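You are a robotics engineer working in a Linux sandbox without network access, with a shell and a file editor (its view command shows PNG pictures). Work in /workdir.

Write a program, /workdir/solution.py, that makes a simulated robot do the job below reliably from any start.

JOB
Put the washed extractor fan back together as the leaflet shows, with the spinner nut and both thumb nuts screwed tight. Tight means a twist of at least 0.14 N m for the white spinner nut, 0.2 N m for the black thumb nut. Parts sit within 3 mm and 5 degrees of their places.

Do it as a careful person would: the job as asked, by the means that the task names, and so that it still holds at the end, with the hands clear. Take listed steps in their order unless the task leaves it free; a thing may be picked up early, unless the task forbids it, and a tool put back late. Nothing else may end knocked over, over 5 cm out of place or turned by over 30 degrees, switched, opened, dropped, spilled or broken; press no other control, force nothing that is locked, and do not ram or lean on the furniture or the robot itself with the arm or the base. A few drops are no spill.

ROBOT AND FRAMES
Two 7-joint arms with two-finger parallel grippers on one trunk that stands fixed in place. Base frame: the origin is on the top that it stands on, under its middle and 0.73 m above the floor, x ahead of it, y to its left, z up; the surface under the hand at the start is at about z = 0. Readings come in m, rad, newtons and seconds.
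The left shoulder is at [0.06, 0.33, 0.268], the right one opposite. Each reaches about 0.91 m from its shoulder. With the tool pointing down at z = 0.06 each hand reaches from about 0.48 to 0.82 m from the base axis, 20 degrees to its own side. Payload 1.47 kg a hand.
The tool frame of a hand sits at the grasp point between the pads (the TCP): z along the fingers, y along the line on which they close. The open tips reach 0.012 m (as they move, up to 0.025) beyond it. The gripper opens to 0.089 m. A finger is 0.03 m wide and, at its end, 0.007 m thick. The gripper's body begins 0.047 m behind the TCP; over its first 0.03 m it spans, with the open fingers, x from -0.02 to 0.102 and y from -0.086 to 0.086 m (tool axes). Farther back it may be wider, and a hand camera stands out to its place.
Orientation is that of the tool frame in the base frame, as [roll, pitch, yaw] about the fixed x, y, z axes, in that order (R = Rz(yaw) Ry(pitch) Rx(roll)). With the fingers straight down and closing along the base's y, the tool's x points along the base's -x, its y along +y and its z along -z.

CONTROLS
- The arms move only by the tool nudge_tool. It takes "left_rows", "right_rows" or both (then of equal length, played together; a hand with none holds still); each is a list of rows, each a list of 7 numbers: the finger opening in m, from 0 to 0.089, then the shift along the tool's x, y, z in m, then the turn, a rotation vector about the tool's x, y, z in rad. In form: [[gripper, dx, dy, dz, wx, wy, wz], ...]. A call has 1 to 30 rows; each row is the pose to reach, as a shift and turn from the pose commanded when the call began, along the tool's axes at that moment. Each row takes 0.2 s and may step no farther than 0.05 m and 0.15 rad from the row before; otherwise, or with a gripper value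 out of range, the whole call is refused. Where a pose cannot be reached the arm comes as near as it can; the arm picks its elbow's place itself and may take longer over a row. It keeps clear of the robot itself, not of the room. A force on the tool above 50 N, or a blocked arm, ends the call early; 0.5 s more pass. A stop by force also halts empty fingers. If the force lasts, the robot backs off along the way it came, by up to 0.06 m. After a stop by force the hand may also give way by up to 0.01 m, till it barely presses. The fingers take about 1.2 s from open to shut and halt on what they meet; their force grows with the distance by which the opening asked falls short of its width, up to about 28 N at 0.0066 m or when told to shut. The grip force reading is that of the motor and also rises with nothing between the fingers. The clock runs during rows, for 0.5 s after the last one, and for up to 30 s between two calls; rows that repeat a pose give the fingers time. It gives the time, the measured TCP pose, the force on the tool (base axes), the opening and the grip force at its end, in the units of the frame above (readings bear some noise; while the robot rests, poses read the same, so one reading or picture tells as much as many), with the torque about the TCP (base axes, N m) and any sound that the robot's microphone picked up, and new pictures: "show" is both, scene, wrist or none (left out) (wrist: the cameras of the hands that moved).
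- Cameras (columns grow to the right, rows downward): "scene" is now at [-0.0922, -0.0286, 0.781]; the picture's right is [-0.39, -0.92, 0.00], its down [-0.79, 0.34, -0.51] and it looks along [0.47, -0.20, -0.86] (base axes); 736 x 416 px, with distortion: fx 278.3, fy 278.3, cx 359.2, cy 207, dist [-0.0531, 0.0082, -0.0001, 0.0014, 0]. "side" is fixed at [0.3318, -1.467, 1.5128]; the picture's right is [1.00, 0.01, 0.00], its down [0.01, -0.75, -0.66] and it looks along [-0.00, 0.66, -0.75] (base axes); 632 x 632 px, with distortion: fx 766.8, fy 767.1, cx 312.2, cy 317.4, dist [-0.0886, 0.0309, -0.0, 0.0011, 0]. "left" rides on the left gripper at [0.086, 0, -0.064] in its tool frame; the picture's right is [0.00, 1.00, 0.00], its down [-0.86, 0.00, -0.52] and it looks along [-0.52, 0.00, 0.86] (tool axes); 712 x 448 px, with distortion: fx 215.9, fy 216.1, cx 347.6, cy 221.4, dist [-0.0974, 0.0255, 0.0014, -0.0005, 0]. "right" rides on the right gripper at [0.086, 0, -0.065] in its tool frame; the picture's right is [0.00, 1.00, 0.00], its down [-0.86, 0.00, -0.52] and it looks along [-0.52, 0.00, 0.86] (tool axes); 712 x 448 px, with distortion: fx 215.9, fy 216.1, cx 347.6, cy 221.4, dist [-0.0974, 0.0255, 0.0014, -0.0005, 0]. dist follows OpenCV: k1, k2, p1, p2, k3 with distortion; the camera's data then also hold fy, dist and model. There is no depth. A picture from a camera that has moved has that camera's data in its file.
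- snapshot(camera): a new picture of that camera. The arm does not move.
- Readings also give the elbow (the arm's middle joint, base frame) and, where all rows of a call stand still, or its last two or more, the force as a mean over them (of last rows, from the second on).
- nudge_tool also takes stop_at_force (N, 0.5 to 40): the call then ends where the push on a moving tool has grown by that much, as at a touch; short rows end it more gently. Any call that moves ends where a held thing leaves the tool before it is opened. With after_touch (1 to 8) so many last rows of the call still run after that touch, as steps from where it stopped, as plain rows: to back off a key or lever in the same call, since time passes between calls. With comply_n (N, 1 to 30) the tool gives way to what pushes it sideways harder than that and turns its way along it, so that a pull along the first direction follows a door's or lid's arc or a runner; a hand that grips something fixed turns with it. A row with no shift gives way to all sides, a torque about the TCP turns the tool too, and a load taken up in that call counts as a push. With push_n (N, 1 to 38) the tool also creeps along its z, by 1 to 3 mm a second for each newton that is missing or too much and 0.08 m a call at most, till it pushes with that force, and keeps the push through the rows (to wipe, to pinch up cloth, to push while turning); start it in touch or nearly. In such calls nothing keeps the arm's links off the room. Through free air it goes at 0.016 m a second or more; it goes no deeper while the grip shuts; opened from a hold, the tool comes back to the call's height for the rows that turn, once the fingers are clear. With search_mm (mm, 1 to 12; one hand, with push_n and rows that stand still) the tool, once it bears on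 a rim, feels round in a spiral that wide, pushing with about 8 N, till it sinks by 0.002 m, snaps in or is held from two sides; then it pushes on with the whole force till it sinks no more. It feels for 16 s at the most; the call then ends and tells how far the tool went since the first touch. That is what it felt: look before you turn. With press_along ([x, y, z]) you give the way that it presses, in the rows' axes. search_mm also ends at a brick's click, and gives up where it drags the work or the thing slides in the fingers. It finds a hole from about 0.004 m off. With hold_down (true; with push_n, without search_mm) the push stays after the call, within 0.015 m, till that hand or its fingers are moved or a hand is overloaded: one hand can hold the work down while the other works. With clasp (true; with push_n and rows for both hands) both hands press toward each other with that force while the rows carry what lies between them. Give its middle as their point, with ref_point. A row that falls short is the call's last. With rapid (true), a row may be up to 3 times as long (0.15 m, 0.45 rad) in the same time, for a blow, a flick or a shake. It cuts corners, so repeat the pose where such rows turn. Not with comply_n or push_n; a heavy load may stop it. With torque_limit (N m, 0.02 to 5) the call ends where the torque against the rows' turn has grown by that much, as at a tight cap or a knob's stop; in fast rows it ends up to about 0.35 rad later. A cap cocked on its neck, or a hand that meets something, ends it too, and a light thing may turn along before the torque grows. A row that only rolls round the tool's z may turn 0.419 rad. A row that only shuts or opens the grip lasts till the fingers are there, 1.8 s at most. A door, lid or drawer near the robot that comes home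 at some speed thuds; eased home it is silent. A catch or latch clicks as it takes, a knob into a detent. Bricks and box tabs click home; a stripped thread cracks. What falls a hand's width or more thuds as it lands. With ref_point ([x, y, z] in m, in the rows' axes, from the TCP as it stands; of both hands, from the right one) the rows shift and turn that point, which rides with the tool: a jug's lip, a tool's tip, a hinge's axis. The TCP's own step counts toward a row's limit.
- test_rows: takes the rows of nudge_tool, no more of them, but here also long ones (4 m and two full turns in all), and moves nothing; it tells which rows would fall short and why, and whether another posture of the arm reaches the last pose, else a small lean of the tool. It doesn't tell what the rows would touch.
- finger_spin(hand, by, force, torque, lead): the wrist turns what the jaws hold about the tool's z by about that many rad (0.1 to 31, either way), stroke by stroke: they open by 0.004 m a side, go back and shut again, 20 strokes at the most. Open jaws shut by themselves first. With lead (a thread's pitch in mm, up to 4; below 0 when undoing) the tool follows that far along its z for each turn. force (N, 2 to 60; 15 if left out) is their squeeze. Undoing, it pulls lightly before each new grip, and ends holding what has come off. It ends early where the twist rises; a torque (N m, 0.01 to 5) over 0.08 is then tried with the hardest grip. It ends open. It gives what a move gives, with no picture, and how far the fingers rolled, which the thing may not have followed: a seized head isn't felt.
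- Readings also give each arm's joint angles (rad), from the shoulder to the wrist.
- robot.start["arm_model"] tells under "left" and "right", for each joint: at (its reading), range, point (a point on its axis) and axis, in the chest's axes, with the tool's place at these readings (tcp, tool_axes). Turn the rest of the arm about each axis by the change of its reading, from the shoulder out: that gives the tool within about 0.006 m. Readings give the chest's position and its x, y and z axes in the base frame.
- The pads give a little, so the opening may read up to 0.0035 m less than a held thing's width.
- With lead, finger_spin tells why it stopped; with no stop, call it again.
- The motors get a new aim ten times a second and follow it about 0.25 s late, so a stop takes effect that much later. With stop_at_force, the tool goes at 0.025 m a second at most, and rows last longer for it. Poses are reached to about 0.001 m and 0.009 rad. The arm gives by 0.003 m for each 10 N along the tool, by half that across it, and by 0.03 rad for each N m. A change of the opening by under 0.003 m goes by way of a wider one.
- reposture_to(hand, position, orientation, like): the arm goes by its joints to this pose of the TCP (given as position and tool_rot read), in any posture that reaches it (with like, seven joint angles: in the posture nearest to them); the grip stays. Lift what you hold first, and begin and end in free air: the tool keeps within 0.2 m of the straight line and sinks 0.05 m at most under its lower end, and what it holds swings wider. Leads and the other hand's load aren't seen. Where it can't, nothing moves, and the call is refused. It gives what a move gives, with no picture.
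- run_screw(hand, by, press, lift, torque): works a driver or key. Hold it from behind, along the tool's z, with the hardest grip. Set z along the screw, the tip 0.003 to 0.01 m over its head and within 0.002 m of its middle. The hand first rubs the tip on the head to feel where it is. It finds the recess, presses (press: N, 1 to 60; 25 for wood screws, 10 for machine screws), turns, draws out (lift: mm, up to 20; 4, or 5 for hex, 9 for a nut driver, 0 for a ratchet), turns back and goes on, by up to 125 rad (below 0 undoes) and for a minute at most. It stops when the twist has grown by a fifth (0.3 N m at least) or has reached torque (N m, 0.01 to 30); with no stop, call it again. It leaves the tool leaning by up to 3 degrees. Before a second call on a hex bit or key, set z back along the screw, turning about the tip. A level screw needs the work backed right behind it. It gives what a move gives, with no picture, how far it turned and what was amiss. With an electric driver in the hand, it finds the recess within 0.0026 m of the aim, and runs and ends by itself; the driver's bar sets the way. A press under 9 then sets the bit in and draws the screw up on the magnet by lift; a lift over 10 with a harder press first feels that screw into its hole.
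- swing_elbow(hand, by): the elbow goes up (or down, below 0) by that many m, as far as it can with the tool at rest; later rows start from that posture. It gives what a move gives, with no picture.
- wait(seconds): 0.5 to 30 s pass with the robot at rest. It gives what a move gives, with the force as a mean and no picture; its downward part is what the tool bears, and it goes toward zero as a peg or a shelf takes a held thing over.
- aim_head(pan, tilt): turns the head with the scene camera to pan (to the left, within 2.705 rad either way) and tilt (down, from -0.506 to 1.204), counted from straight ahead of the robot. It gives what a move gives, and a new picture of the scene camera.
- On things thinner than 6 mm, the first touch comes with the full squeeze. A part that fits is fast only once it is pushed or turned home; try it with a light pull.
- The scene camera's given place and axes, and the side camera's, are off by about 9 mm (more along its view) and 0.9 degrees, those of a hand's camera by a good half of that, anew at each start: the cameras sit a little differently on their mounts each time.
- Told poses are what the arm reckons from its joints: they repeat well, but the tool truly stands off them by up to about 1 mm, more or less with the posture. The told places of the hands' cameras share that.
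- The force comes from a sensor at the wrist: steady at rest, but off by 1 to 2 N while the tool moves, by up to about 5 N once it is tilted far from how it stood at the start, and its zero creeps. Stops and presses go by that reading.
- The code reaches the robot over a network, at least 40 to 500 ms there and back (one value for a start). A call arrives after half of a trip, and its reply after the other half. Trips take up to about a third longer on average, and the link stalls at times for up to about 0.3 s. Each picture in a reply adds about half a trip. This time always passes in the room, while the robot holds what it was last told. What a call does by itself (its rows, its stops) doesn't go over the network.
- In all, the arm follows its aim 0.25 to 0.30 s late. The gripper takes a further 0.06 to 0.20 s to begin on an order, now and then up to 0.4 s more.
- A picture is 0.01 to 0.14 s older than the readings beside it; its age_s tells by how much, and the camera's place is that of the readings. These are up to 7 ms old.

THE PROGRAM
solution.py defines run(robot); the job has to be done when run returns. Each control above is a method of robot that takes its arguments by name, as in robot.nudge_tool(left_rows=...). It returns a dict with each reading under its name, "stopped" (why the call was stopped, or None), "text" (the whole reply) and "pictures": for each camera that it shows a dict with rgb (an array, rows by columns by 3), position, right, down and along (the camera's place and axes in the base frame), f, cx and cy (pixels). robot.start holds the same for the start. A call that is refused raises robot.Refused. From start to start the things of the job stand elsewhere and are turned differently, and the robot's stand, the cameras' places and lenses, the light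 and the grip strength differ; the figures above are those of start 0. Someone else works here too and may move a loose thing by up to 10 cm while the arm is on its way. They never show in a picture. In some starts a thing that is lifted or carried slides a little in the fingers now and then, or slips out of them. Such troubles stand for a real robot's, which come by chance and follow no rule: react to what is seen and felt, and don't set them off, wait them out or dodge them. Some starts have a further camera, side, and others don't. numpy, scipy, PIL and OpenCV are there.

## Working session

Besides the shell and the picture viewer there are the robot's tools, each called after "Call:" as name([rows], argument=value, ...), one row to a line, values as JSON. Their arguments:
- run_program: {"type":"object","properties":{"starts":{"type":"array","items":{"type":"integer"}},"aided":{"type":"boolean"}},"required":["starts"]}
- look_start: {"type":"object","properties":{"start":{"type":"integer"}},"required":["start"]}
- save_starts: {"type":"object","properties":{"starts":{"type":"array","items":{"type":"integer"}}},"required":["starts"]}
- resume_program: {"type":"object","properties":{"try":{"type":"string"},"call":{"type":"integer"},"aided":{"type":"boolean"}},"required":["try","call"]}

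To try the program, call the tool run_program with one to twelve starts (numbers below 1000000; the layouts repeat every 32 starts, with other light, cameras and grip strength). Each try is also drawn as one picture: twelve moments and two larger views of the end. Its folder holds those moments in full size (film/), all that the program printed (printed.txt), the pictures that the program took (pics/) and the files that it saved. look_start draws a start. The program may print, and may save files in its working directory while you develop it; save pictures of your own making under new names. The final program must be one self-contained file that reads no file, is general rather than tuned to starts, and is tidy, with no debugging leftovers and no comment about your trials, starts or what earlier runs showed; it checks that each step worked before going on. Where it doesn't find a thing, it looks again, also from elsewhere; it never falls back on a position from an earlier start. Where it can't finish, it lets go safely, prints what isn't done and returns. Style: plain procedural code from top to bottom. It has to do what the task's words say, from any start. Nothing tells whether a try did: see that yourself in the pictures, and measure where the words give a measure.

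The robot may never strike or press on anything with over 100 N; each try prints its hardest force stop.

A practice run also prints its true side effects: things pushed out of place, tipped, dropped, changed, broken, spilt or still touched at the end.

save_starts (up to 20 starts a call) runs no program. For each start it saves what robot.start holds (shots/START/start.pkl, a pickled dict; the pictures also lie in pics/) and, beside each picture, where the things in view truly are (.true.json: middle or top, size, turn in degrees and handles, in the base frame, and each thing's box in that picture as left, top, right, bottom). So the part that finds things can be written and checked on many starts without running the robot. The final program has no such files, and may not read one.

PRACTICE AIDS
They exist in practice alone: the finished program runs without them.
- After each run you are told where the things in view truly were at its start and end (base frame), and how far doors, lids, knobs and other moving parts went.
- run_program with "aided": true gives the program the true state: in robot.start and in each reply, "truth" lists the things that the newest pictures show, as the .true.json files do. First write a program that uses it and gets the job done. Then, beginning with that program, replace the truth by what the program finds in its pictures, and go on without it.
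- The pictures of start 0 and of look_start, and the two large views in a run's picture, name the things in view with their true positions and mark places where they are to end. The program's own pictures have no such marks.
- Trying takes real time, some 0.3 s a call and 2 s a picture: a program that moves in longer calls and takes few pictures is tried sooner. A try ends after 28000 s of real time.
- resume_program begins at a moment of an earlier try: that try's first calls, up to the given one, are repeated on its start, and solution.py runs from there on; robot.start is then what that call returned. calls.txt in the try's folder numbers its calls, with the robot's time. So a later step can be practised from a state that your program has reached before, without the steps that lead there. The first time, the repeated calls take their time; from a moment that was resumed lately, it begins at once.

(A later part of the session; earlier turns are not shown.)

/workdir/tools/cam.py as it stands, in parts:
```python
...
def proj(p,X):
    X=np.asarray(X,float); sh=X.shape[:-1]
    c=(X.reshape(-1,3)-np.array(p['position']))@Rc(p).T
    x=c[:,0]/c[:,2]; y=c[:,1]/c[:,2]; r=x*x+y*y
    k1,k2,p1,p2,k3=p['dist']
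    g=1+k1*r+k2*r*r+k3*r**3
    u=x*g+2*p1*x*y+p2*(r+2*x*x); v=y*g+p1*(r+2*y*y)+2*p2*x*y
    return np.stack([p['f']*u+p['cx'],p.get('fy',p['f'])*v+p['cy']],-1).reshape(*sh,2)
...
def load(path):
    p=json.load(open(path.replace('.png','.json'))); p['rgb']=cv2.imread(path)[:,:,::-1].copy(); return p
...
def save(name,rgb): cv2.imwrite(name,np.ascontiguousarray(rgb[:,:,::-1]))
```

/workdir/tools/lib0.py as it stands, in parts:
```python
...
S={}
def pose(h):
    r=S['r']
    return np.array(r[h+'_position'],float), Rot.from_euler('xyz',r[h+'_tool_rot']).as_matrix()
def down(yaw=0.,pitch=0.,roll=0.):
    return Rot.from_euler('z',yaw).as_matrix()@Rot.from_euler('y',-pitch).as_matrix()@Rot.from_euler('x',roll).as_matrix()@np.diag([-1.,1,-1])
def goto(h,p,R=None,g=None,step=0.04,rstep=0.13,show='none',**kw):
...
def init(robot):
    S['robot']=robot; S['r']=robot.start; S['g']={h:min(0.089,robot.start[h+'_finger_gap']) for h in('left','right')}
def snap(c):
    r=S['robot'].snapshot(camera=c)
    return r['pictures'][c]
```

Call:
run_program(starts=[0])

```text
start 0: the program ran to its end; ended at 58 s after 69 calls; force stops 0; side effects: none; picture: runs/004_start0/film.png
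truly, at the start (base frame, m): extractor fan frame middle [0.301, -0.201, 0.057], turned -90.0 degrees; black shaft collar middle [0.156, -0.462, 0.006], turned -16.0 degrees; blue propeller middle [0.266, -0.415, 0.017], turned -90.0 degrees; orange oil trap middle [0.376, -0.384, 0.019], turned 82.0 degrees; white front panel middle [0.308, 0.054, 0.015], turned -90.0 degrees; cream louvre slat middle [0.202, -0.59, 0.014], turned -90.0 degrees; cream louvre slat middle [0.224, -0.59, 0.014], turned -90.0 degrees; cream louvre slat middle [0.246, -0.59, 0.014], turned -90.0 degrees; cream louvre slat middle [0.268, -0.59, 0.014], turned -90.0 degrees; cream louvre slat middle [0.29, -0.59, 0.014], turned -90.0 degrees; cream louvre slat middle [0.312, -0.59, 0.014], turned -90.0 degrees; cream louvre slat middle [0.334, -0.59, 0.014], turned -90.0 degrees; silver clamp bar middle [0.308, 0.259, 0.02], turned -90.0 degrees; silver clamp bar middle [0.308, 0.203, 0.02], turned -90.0 degrees; white spinner nut middle [0.526, -0.532, 0.01], turned -6.0 degrees; black thumb nut middle [0.399, -0.516, 0.012], turned 44.0 degrees
truly, at the end (base frame, m): extractor fan frame middle [0.301, -0.201, 0.057], turned -90.0 degrees; black shaft collar middle [0.156, -0.462, 0.006], turned -16.0 degrees; blue propeller middle [0.266, -0.415, 0.017], turned -90.0 degrees; orange oil trap middle [0.376, -0.384, 0.019], turned 82.0 degrees; white front panel middle [0.308, 0.054, 0.015], turned -90.0 degrees; cream louvre slat middle [0.202, -0.59, 0.014], turned -90.0 degrees; cream louvre slat middle [0.224, -0.59, 0.014], turned -90.0 degrees; cream louvre slat middle [0.246, -0.59, 0.014], turned -90.0 degrees; cream louvre slat middle [0.268, -0.59, 0.014], turned -90.0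 degrees; cream louvre slat middle [0.29, -0.59, 0.014], turned -90.0 degrees; cream louvre slat middle [0.312, -0.59, 0.014], turned -90.0 degrees; cream louvre slat middle [0.334, -0.59, 0.014], turned -90.0 degrees; silver clamp bar middle [0.308, 0.259, 0.02], turned -90.0 degrees; silver clamp bar middle [0.308, 0.203, 0.02], turned -90.0 degrees; white spinner nut middle [0.526, -0.532, 0.01], turned -6.0 degrees; black thumb nut middle [0.399, -0.516, 0.012], turned 44.0 degrees
4]
right_ft_force: [-0.3, 0.0, 0.0]
right_moment: [0.01, -0.07, 0.01]
right_finger_gap: 0.0889
right_grip_force: 0.0
right_joint angles: [-1.108, -0.325, 0.293, 2.293, 0.096, 1.161, 2.272]
right_elbow: [0.0532, -0.282, 0.562]
right joints allow a turn about the tool's z of: [0.873, -5.585]
chest position: [-0.0001, 0.0, 0.2681]
chest axes: [[1.0, 0.0, 0.0], [0.0, 1.0, 0.0], [0.0, 0.0, 1.0]]
head pan, tilt: [-0.4, 1.04]
goto right [ 0.33 -0.59  0.1 ] err mm [0.1 0.6 0.1] rot [0.0036 0.     0.0036] F [-0.3, 0.5, -0.1] gap 0.0889 None t 42.7
goto right [ 0.33 -0.52  0.05] err mm [ 0.4 -0.4  0.6] rot [ 0.0016 -0.     -0.0066] F [0.3, -0.2, -0.5] gap 0.0889 None t 44.0
goto right [ 0.33 -0.66  0.05] err mm [-0.6 -0.7 -0.4] rot [ 0.0036 -0.     -0.0004] F [-0.2, 0.0, -0.2] gap 0.0889 None t 45.4
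goto right [ 0.33 -0.43  0.07] err mm [-0.9  0.9 -1.1] rot [-0.0036 -0.002  -0.0006] F [-0.2, 0.1, 0.1] gap 0.0889 None t 47.5
goto right [ 0.44 -0.41  0.07] err mm [ 1.1  0.4 -0.5] rot [-0.0056  0.     -0.0006] F [0.1, 0.4, -0.1] gap 0.0889 None t 48.7
goto right [ 0.45 -0.52  0.04] err mm [0.3 0.7 0.4] rot [0.0036 0.002  0.0016] F [-0.1, -0.1, -0.1] gap 0.0889 None t 50.7
goto right [ 0.57 -0.56  0.04] err mm [ 0.1  0.3 -0.1] rot [ 0.0036 -0.003   0.0036] F [-0.1, 0.5, -0.2] gap 0.0889 None t 52.2
goto right [ 0.45 -0.56  0.1 ] err mm [ 0.4 -0.5  0.1] rot [-0.0016 -0.      0.0016] F [-0.1, 0.2, -0.1] gap 0.0889 None t 54.4
goto right [ 0.22 -0.5   0.1 ] err mm [-0.2  0.2  0.8] rot [-0.0016 -0.      0.0016] F [-0.3, 0.3, -0.2] gap 0.0889 None t 57.0
goto right [ 0.22 -0.48  0.04] err mm [-0.6 -0.1 -0.1] rot [ 0.0016  0.003  -0.0076] F [-0.1, -0.1, 0.0] gap 0.0889 None t 58.3
time_s: 58.3
left_position: [0.2998, 0.1989, 0.2999]
left_tool_rot: [-3.141, 0.0, -3.142]
left_ft_force: [-0.1, -0.2, 0.3]
left_moment: [0.03, -0.01, 0.0]
left_finger_gap: 0.0889
left_grip_force: 0.0
left_joint angles: [1.286, -0.871, -0.524, 2.423, -0.394, 1.524, -2.19]
left_elbow: [0.0309, 0.525, 0.491]
right_position: [0.2194, -0.4801, 0.0399]
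right_tool_rot: [3.14, -0.003, 3.134]
right_ft_force: [-0.1, -0.1, 0.0]
right_moment: [0.01, -0.01, 0.01]
right_finger_gap: 0.0889
right_grip_force: 0.2
right_joint angles: [-0.983, -0.483, 0.353, 3.114, 0.332, 0.511, 2.187]
right_elbow: [0.0238, -0.2432, 0.5501]
right joints allow a turn about the tool's z of: [0.873, -6.283]
chest position: [-0.0001, 0.0, 0.2681]
chest axes: [[1.0, 0.0, 0.0], [0.0, 1.0, 0.0], [0.0, 0.0, 1.0]]
head pan, tilt: [-0.4, 1.04]
```

```bash
cd /workdir; ls runs/004_start0/pics/*.png | xargs -n1 basename | tr '\n' ' '; cat > tools/leaf.py <<'E'
import sys,glob; sys.path.insert(0,'tools')
from cam import *
fs=sorted(glob.glob('runs/004_start0/pics/*left.png'))[1:12]
P=[load(f) for f in fs]
up=np.array([0.149,0,0.258]); up/=np.linalg.norm(up)
tiles=[]
for r,s in enumerate((0.222,0.135,0.05)):
    row=[]
    for c,y in enumerate((0.155,0.055,-0.045,-0.145)):
        ctr=np.array([0.491,y,0])+up*s
        p=min(P,key=lambda p:np.linalg.norm(np.array(p['position'])-(ctr+np.array([-0.866,0,0.5])*0.1)))
        a=np.linspace(0.047,-0.047,470); b=np.linspace(0.052,-0.052,520)
        X=ctr+a[:,None,None]*up+b[None,:,None]*np.array([0,1,0])
        uv=proj(p,X).astype(np.float32)
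        row.append(cv2.remap(p['rgb'],uv[...,0],uv[...,1],cv2.INTER_CUBIC))
    tiles.append(np.hstack(row))
save('v/leaf.png',np.vstack(tiles))
E
python3 tools/leaf.py
```

```text
000_left.png 000_right.png 000_scene.png 000_side.png 003_left.png 006_left.png 008_left.png 010_left.png 012_left.png 015_left.png 017_left.png 019_left.png 023_left.png 025_left.png 027_left.png 031_left.png 033_left.png 036_left.png 038_left.png 040_left.png 042_left.png 044_left.png 047_left.png 049_left.png 051_left.png 053_left.png 058_right.png 060_right.png 063_right.png 065_right.png 067_right.png 070_right.png 072_right.png 074_right.png 077_right.png 079_right.png 
```

View /workdir/v/leaf.png

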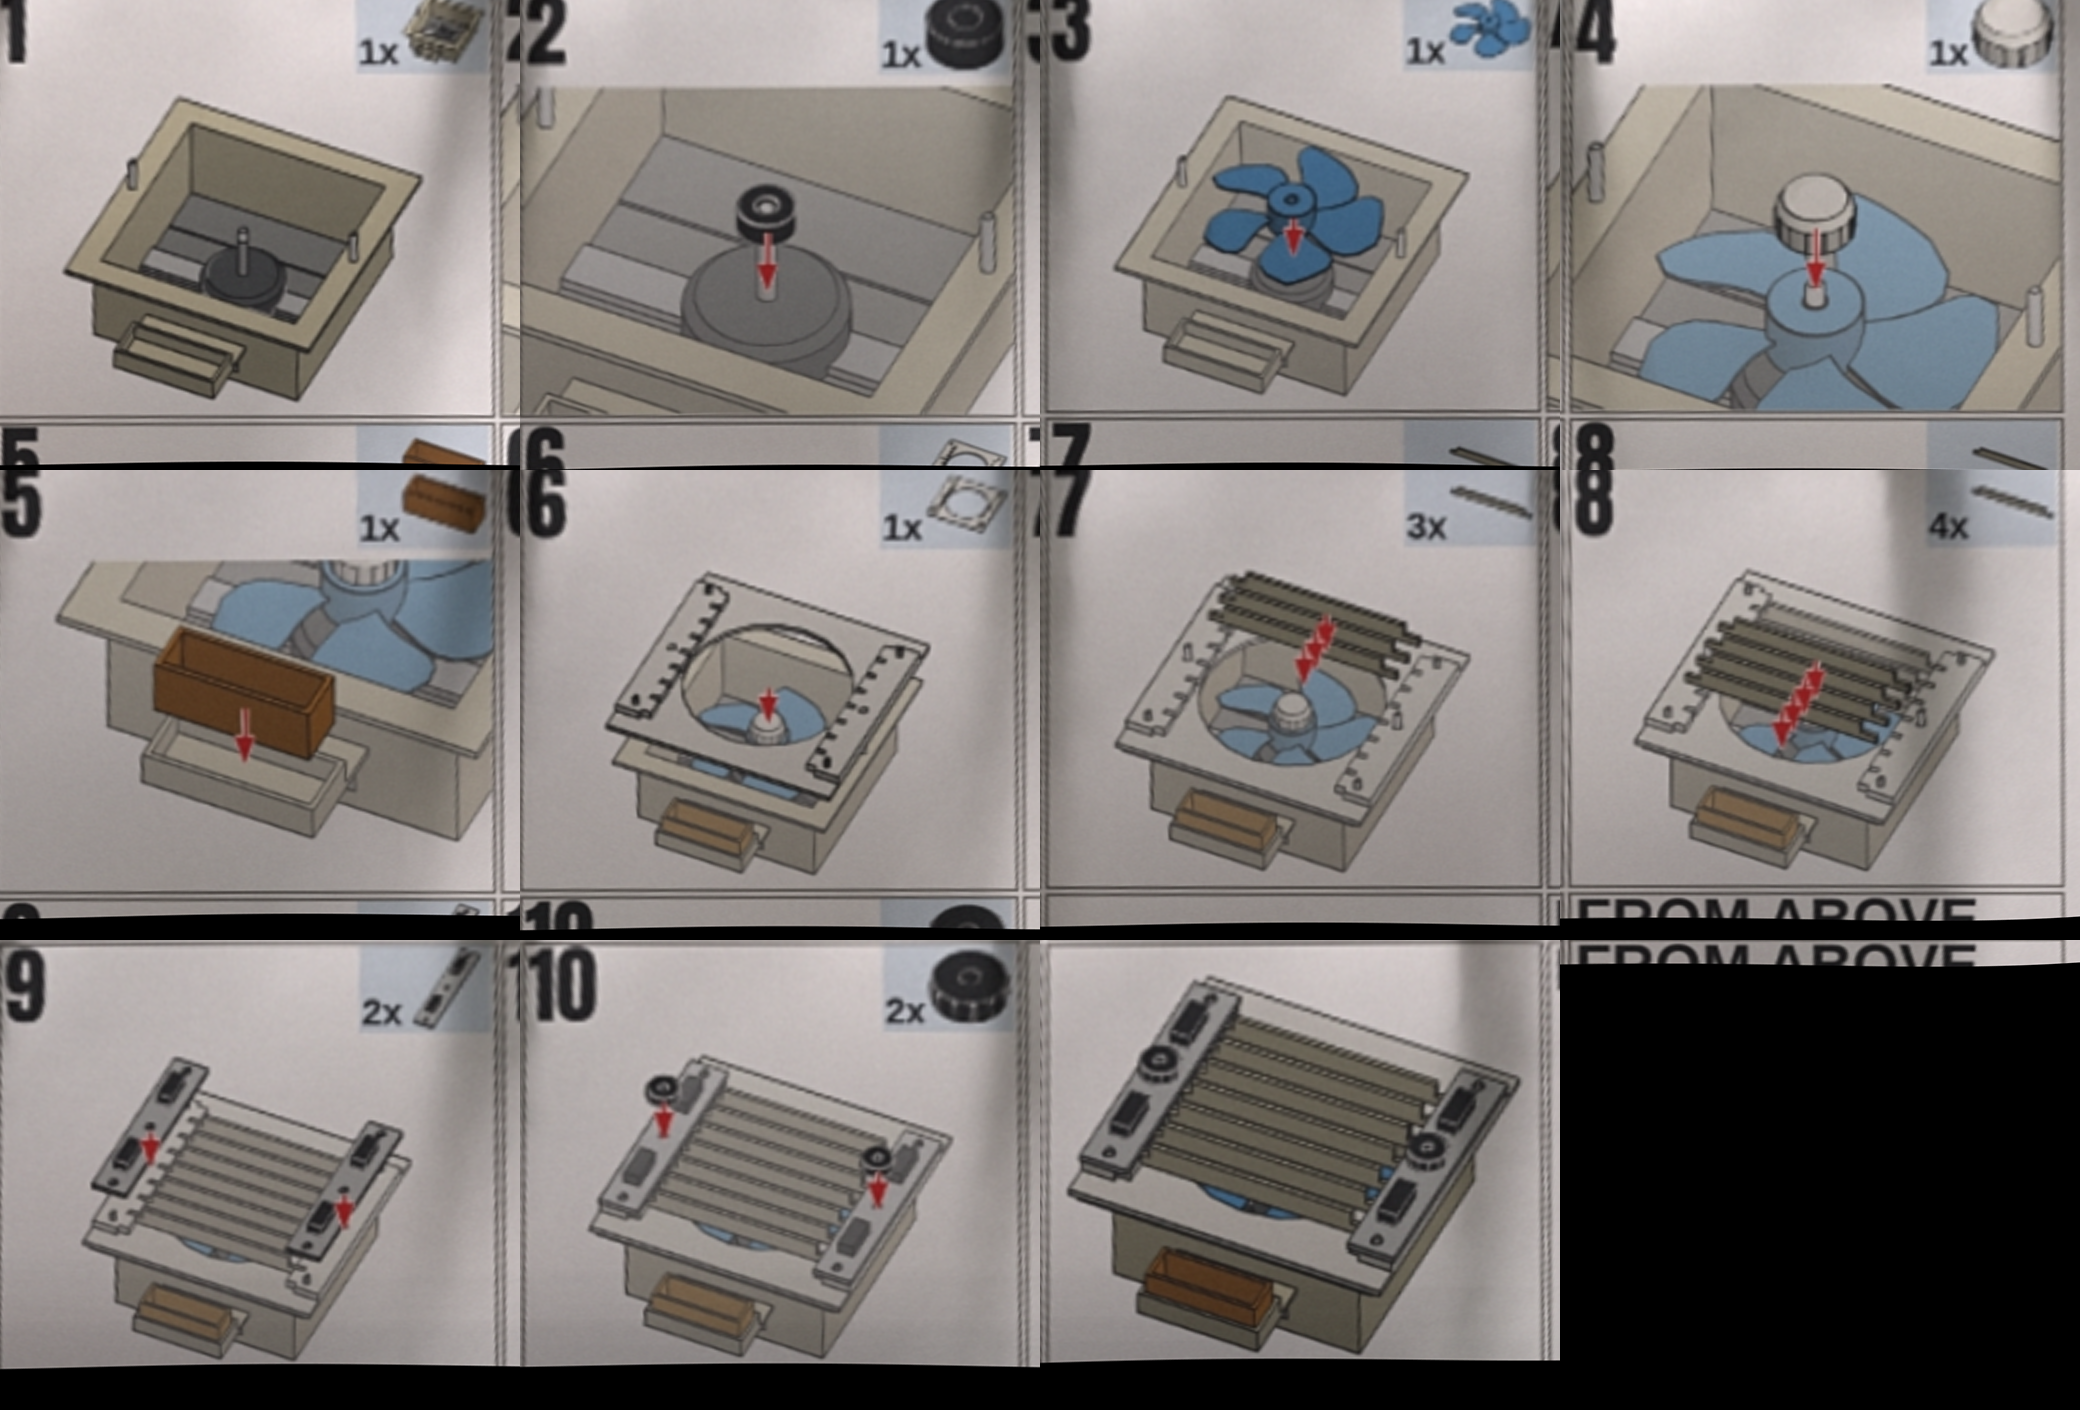

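```bash
cd /workdir; cat > tools/mont.py <<'E'
import sys,cv2,numpy as np
# mont.py out cols scale crop(x0,y0,x1,y1 or -) files
out,cols,sc,crop=sys.argv[1],int(sys.argv[2]),float(sys.argv[3]),sys.argv[4]
ims=[]
for f in sys.argv[5:]:
    im=cv2.imread(f)
    if crop!='-':
        x0,y0,x1,y1=map(int,crop.split(',')); im=im[y0:y1,x0:x1]
    im=cv2.resize(im,None,fx=sc,fy=sc,interpolation=cv2.INTER_CUBIC if sc>=1 else cv2.INTER_AREA)
    cv2.putText(im,f.split('/')[-1][:-4],(3,14),0,0.5,(0,255,255),1)
    ims.append(im)
H=max(i.shape[0] for i in ims);W=max(i.shape[1] for i in ims)
ims=[cv2.copyMakeBorder(i,0,H-i.shape[0],0,W-i.shape[1],0) for i in ims]
while len(ims)%cols: ims.append(ims[0]*0)
cv2.imwrite(out,np.vstack([np.hstack(ims[i:i+cols]) for i in range(0,len(ims),cols)]))
E
cd runs/004_start0/pics; python3 /workdir/tools/mont.py /workdir/v/a.png 2 1.5 60,0,650,330 033_left.png 036_left.png 040_left.png 042_left.png 047_left.png 051_left.png; python3 /workdir/tools/mont.py /workdir/v/b.png 2 1.5 60,0,650,330 058_right.png 060_right.png 063_right.png 065_right.png 067_right.png 072_right.png
```

```text
(no output)
```

View /workdir/v/a.png

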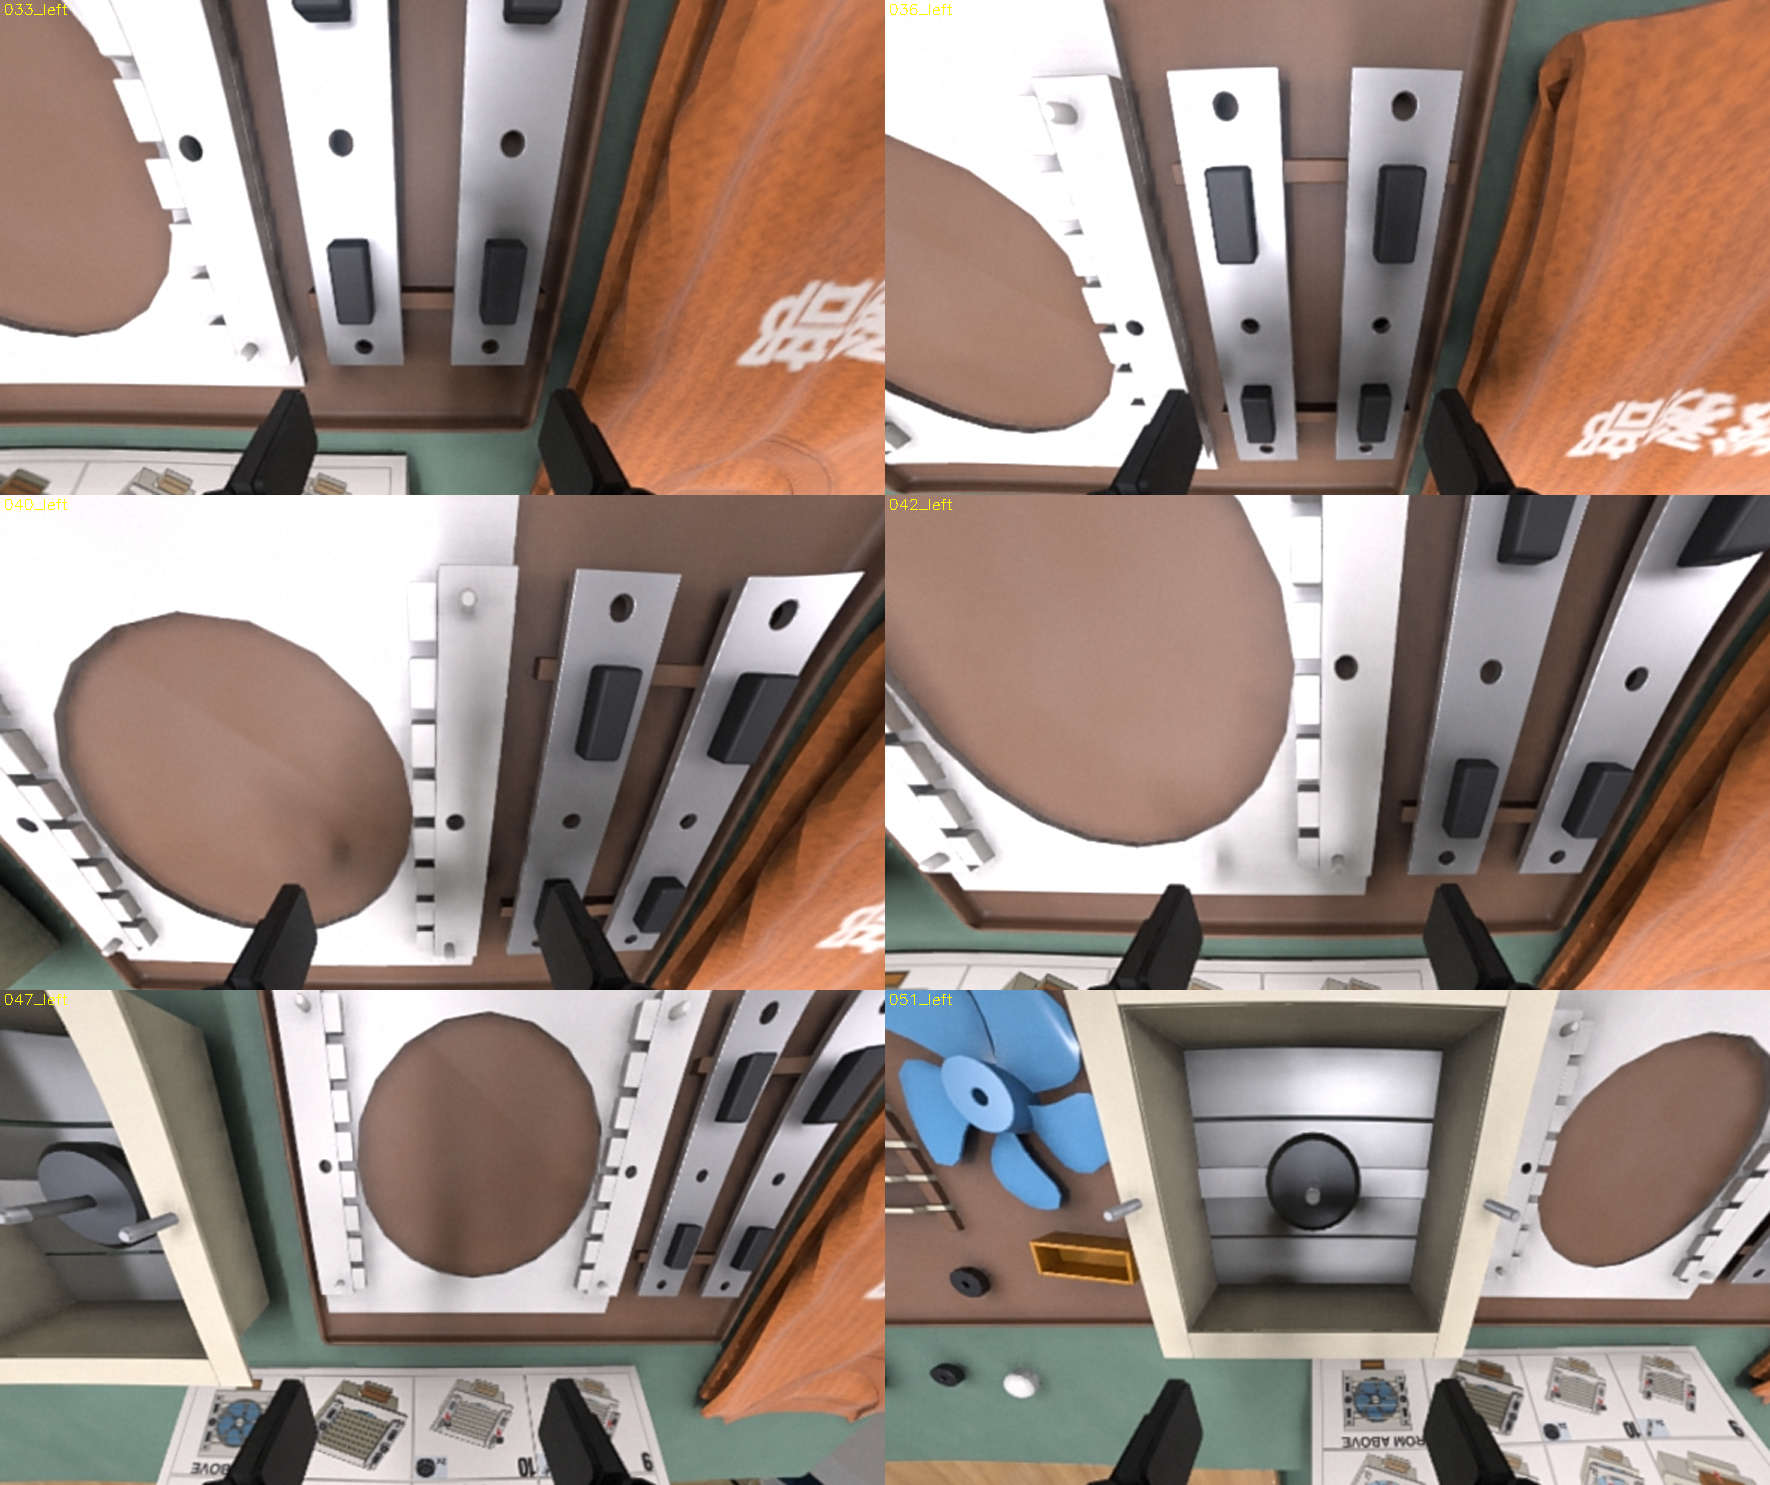

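View /workdir/v/b.png

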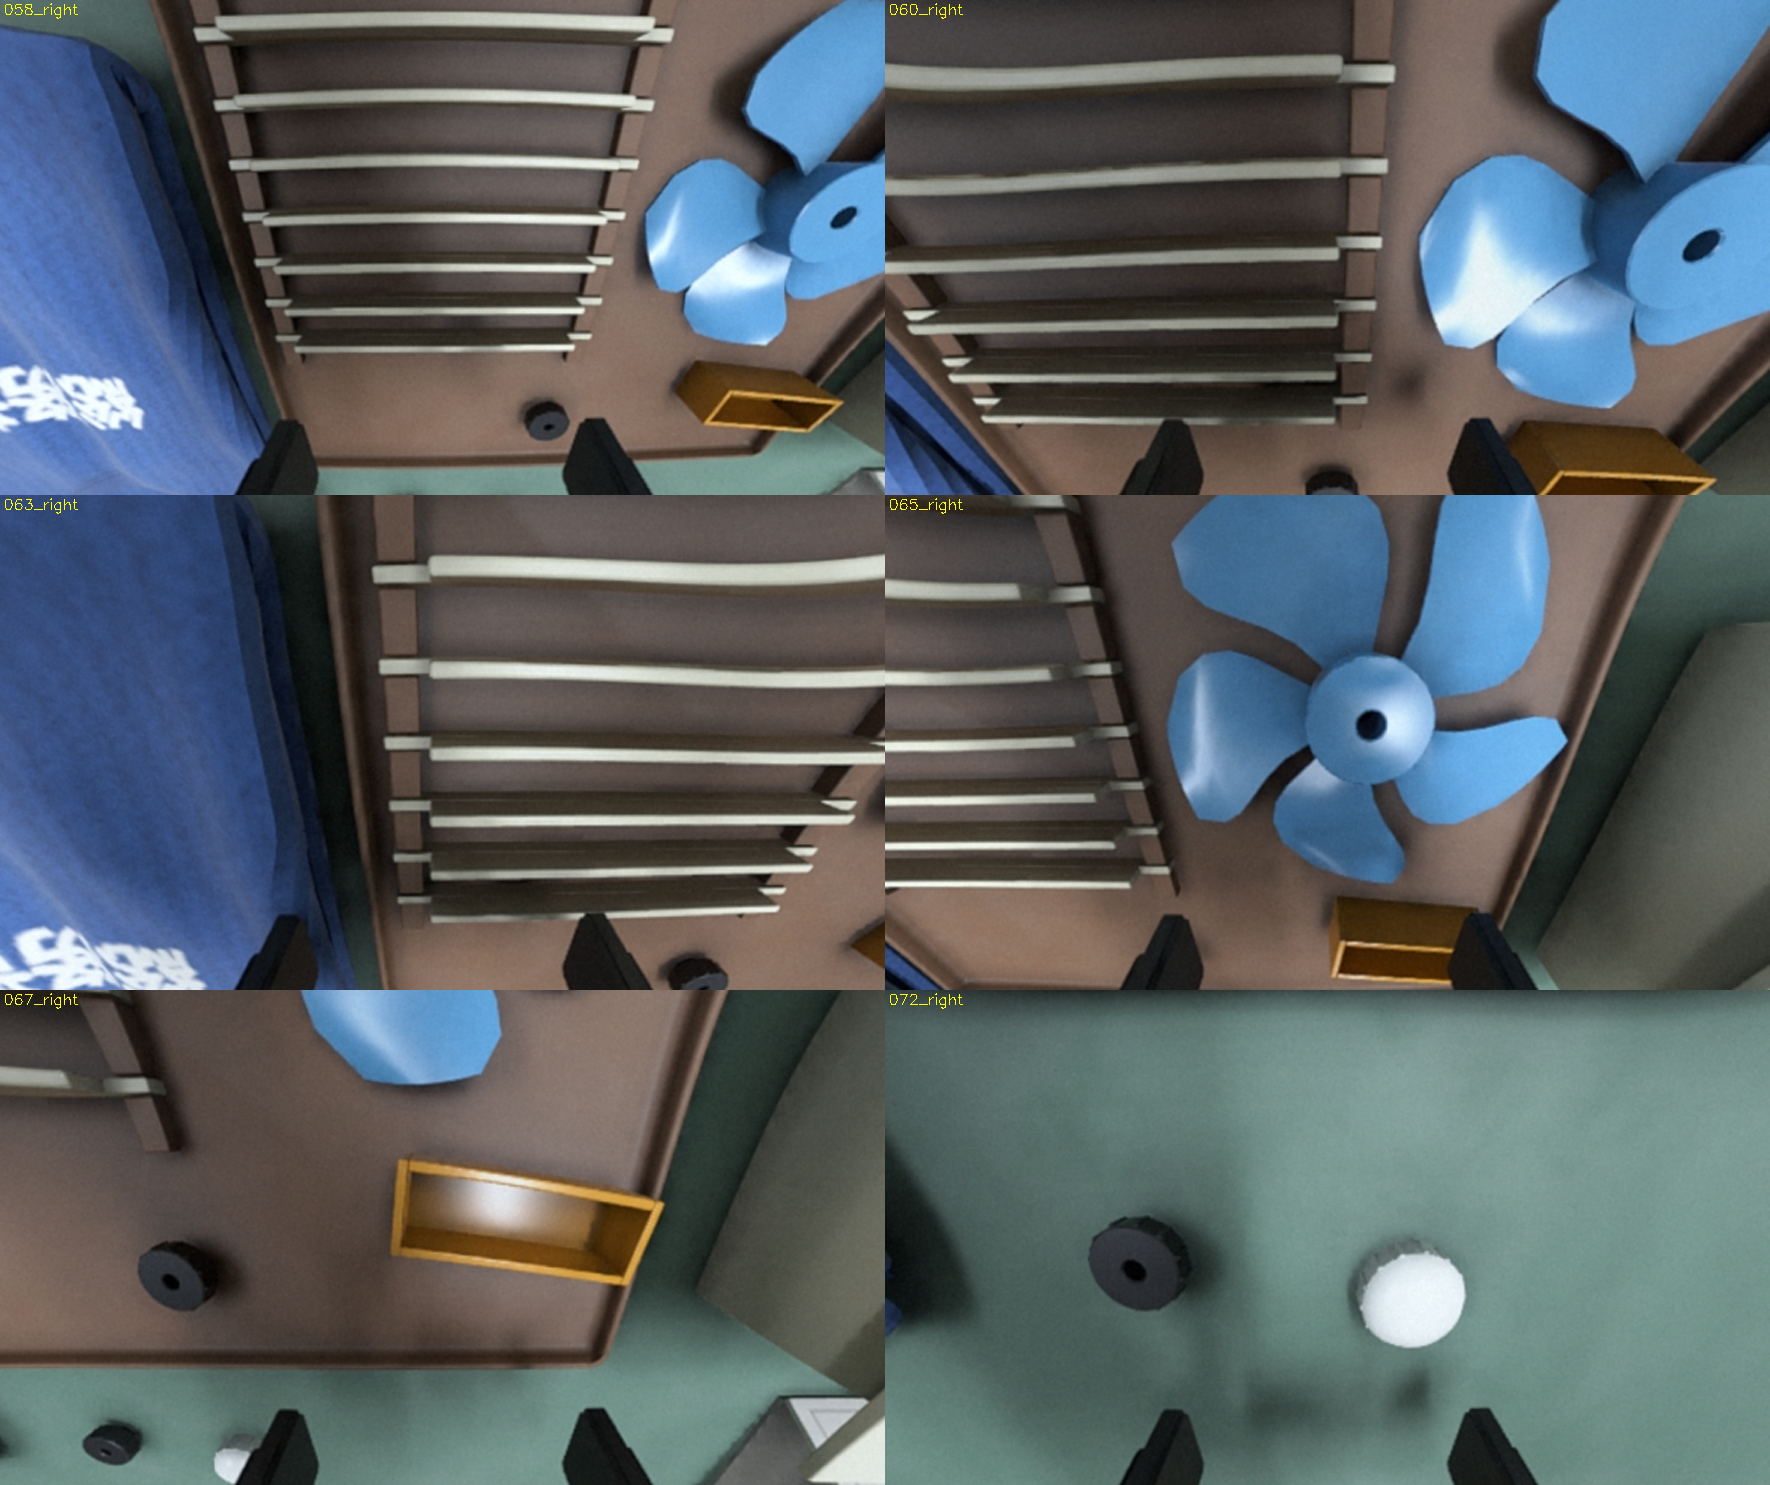

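```bash
cd /workdir
cat tools/lib0.py > solution.py; cat >> solution.py <<'E'
def cam_at(h,c,R):
    return goto(h,np.array(c)-R@np.array([0.086,0,-0.064]),R)
def test(h,wps):
    p0,R0=pose(h)
    rows=[[0.05,*map(float,R0.T@(np.array(p)-p0)),*map(float,Rot.from_matrix(R0.T@R).as_rotvec())] for p,R in wps]
    r=S['robot'].test_rows(**{h+'_rows':rows})
    return r
def run(robot):
    init(robot)
    goto('right',[0.36,-0.5,0.2],down())
    print(test('right',[([0.134,-0.396,0.2],down()),([0.134,-0.396,0.01],down())]))
    for xy in ([0.134,-0.396],[0.006,-0.495],[0.109,-0.192],[0.084,-0.222],[0.132,-0.458],[0.065,-0.527],[0.156,-0.462]):
        a=np.arctan2(xy[1]+0.33,xy[0]-0.06)
        for dy in (np.pi,np.pi/2,-np.pi/2):
            R=down(a+dy)
            r=test('right',[([0.06+0.28*np.cos(a),-0.33+0.28*np.sin(a),0.1],R),([*xy,0.06],R),([*xy,0.01],R)])
            print(xy,round(dy,2),r['text'])
    for yaw in (0,0.8,1.6,2.4,3.1):
        goto('right',[0.36,-0.5,0.2],down(yaw)); snap('right')
    for p,y,pt in (([0.42,-0.4,0.2],3.1,0.0),([0.3,-0.55,0.12],3.1,0),([0.3,-0.5,0.3],1.6,0),([0.45,-0.45,0.2],1.6,0.4),([0.40,-0.55,0.15],1.6,0.6),([0.40,-0.5,0.15],0,0.3),([0.40,-0.5,0.15],0,-0.3)):
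        goto('right',p,down(y,pt)); snap('right')
    # low views
    goto('right',[0.45,-0.5,0.12],down(1.57))
    for c,y,pt in (([0.40,-0.60,0.06],1.57,0.5),([0.55,-0.62,0.055],1.8,0.5),([0.30,-0.55,0.08],1.57,0.6),([0.33,-0.74,0.08],1.57,0.5),([0.32,-0.40,0.14],1.57,0.7),([0.32,-0.37,0.17],1.57,0.4)):
        cam_at('right',c,down(y,pt)); snap('right')
    goto('right',[0.32,-0.25,0.2],down(1.57))
    for p,y in (([0.32,-0.2,0.14],1.57),([0.36,-0.2,0.14],0),([0.28,-0.2,0.14],0),([0.22,-0.15,0.14],0.8)):
        goto('right',p,down(y)); snap('right')
    goto('right',[0.36,-0.55,0.25],down())
    for yaw in (0,-0.8,-1.6,-2.4,-3.1):
        goto('left',[0.33,0.1,0.2],down(yaw)); snap('left')
    goto('left',[0.33,0.1,0.2],down(-1.57))
    for c,y,pt in (([0.31,0.08,0.07],-1.57,0.5),([0.31,0.34,0.09],-1.57,0.5),([0.31,0.02,0.14],-1.57,0.7),([0.19,0.0,0.10],-1.57,0.6)):
        goto('left',pose('left')[0]+[0,0,0.08]); cam_at('left',np.array(c)+[0,0,0.08],down(y,pt));cam_at('left',c,down(y,pt)); snap('left')
E
```

```text
(no output)
```

Call:
run_program(starts=[0], aided=true)

```text
start 0: the program ran to its end; ended at 81 s after 97 calls; force stops 0; side effects: xf frame is still touched; picture: runs/005_start0/film.png
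truly, at the start (base frame, m): extractor fan frame middle [0.301, -0.201, 0.057], turned -90.0 degrees; black shaft collar middle [0.156, -0.462, 0.006], turned -16.0 degrees; blue propeller middle [0.266, -0.415, 0.017], turned -90.0 degrees; orange oil trap middle [0.376, -0.384, 0.019], turned 82.0 degrees; white front panel middle [0.308, 0.054, 0.015], turned -90.0 degrees; cream louvre slat middle [0.202, -0.59, 0.014], turned -90.0 degrees; cream louvre slat middle [0.224, -0.59, 0.014], turned -90.0 degrees; cream louvre slat middle [0.246, -0.59, 0.014], turned -90.0 degrees; cream louvre slat middle [0.268, -0.59, 0.014], turned -90.0 degrees; cream louvre slat middle [0.29, -0.59, 0.014], turned -90.0 degrees; cream louvre slat middle [0.312, -0.59, 0.014], turned -90.0 degrees; cream louvre slat middle [0.334, -0.59, 0.014], turned -90.0 degrees; silver clamp bar middle [0.308, 0.259, 0.02], turned -90.0 degrees; silver clamp bar middle [0.308, 0.203, 0.02], turned -90.0 degrees; white spinner nut middle [0.526, -0.532, 0.01], turned -6.0 degrees; black thumb nut middle [0.399, -0.516, 0.012], turned 44.0 degrees
truly, at the end (base frame, m): extractor fan frame middle [0.301, -0.201, 0.057], turned -90.0 degrees; black shaft collar middle [0.156, -0.462, 0.006], turned -16.0 degrees; blue propeller middle [0.266, -0.415, 0.017], turned -90.0 degrees; orange oil trap middle [0.376, -0.384, 0.019], turned 82.0 degrees; white front panel middle [0.308, 0.054, 0.015], turned -90.0 degrees; cream louvre slat middle [0.202, -0.59, 0.014], turned -90.0 degrees; cream louvre slat middle [0.224, -0.59, 0.014], turned -90.0 degrees; cream louvre slat middle [0.246, -0.59, 0.014], turned -90.0 degrees; cream louvre slat middle [0.268, -0.59, 0.014], turned -90.0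 degrees; cream louvre slat middle [0.29, -0.59, 0.014], turned -90.0 degrees; cream louvre slat middle [0.312, -0.59, 0.014], turned -90.0 degrees; cream louvre slat middle [0.334, -0.59, 0.014], turned -90.0 degrees; silver clamp bar middle [0.308, 0.259, 0.02], turned -90.0 degrees; silver clamp bar middle [0.308, 0.203, 0.02], turned -90.0 degrees; white spinner nut middle [0.526, -0.532, 0.01], turned -6.0 degrees; black thumb nut middle [0.399, -0.516, 0.012], turned 44.0 degrees
004 0.0004 0.0046] F [-0.2, 0.2, -0.2] gap 0.0889 None t 53.7
goto right [ 0.36 -0.55  0.25] err mm [ 0.1 -1.2 -0.4] rot [ 0.0036  0.005  -0.0066] F [-0.3, 0.0, -0.3] gap 0.0889 None t 56.6
goto left [0.33 0.1  0.2 ] err mm [ 0.4  0.3 -0.8] rot [-0.0016 -0.      0.0004] F [0.1, -0.5, 0.0] gap 0.0889 None t 58.4
goto left [0.33 0.1  0.2 ] err mm [-0.4 -0.3  0.4] rot [ 0.0011 -0.0011 -0.0026] F [0.2, -0.4, 0.7] gap 0.0889 None t 60.4
goto left [0.33 0.1  0.2 ] err mm [0.1 0.9 0.9] rot [-0.002  -0.0015  0.0014] F [0.0, -0.4, 0.4] gap 0.0889 None t 63.2
goto left [0.33 0.1  0.2 ] err mm [-0.6 -0.3  1.3] rot [-0.0016  0.0075  0.6244] F [-0.3, -0.9, 0.2] gap 0.0889 None t 64.3
goto left [0.33 0.1  0.2 ] err mm [-1.8 -0.8  1.2] rot [0.0029 0.0025 1.3254] F [0.0, -0.7, 0.4] gap 0.0889 None t 65.9
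goto left [0.33 0.1  0.2 ] err mm [ 0.9 -0.2  0. ] rot [ 0.007   0.0016 -0.0026] F [0.0, -0.5, 0.3] gap 0.0889 None t 67.0
goto left [0.3309 0.0998 0.28  ] err mm [-1.2  0.2  0.5] rot [-0.005  -0.0032 -0.    ] F [-0.4, -0.2, 0.2] gap 0.0889 None t 67.9
goto left [ 0.3101 -0.0262  0.1351] err mm [-0.2  0.7 -1.5] rot [0.008  0.0014 0.0006] F [0.2, -0.4, 0.6] gap 0.0889 None t 69.5
goto left [ 0.3101 -0.0262  0.0551] err mm [ 0.4 -0.3  0.1] rot [-0.004  -0.0014 -0.0018] F [0.5, 0.2, 0.1] gap 0.0889 None t 70.5
goto left [ 0.3105 -0.0265  0.1352] err mm [0.  0.4 1.1] rot [-0.002  -0.0017 -0.001 ] F [0.5, -0.2, 0.6] gap 0.0889 None t 71.5
goto left [0.3101 0.2338 0.1551] err mm [   0.9 -209.7  -17.4] rot [-0.003   0.0049  0.0057] F [0.2, -0.7, 0.8] gap 0.0889 None t 72.5
goto left [0.3101 0.2338 0.0751] err mm [   1.2 -206.9   61.9] rot [-0.001   0.0049  0.0137] F [0.2, -0.2, 0.1] gap 0.0889 None t 73.3
goto left [0.3113 0.0269 0.217 ] err mm [ 0.4 -0.2 -0.1] rot [ 0.002  -0.0017  0.001 ] F [0.0, 0.0, 0.6] gap 0.0889 None t 74.5
goto left [ 0.3101 -0.087   0.2265] err mm [-0.2 -0.5 -0.5] rot [ 0.005   0.0081 -0.0004] F [-0.1, 0.2, 0.8] gap 0.0889 None t 75.7
goto left [ 0.3101 -0.087   0.1465] err mm [-0.9 -0.4  0.2] rot [-0.01   -0.0035 -0.0016] F [-0.2, -0.1, 0.5] gap 0.0889 None t 76.7
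goto left [ 0.3092 -0.0874  0.2267] err mm [ 0.6  0.  -0.4] rot [ 0.001  -0.0008  0.0007] F [0.1, 0.0, 0.7] gap 0.0889 None t 77.9
goto left [ 0.1901 -0.1071  0.1757] err mm [-0.2  0.2  0.7] rot [ 0.005  -0.0003 -0.0004] F [0.1, 0.3, 0.4] gap 0.0889 None t 79.3
goto left [ 0.1901 -0.1071  0.0957] err mm [ 2.1 -1.5  5.4] rot [-0.011  -0.0111 -0.0019] F [1.5, -1.5, 10.6] gap 0.0897 None t 80.5
```

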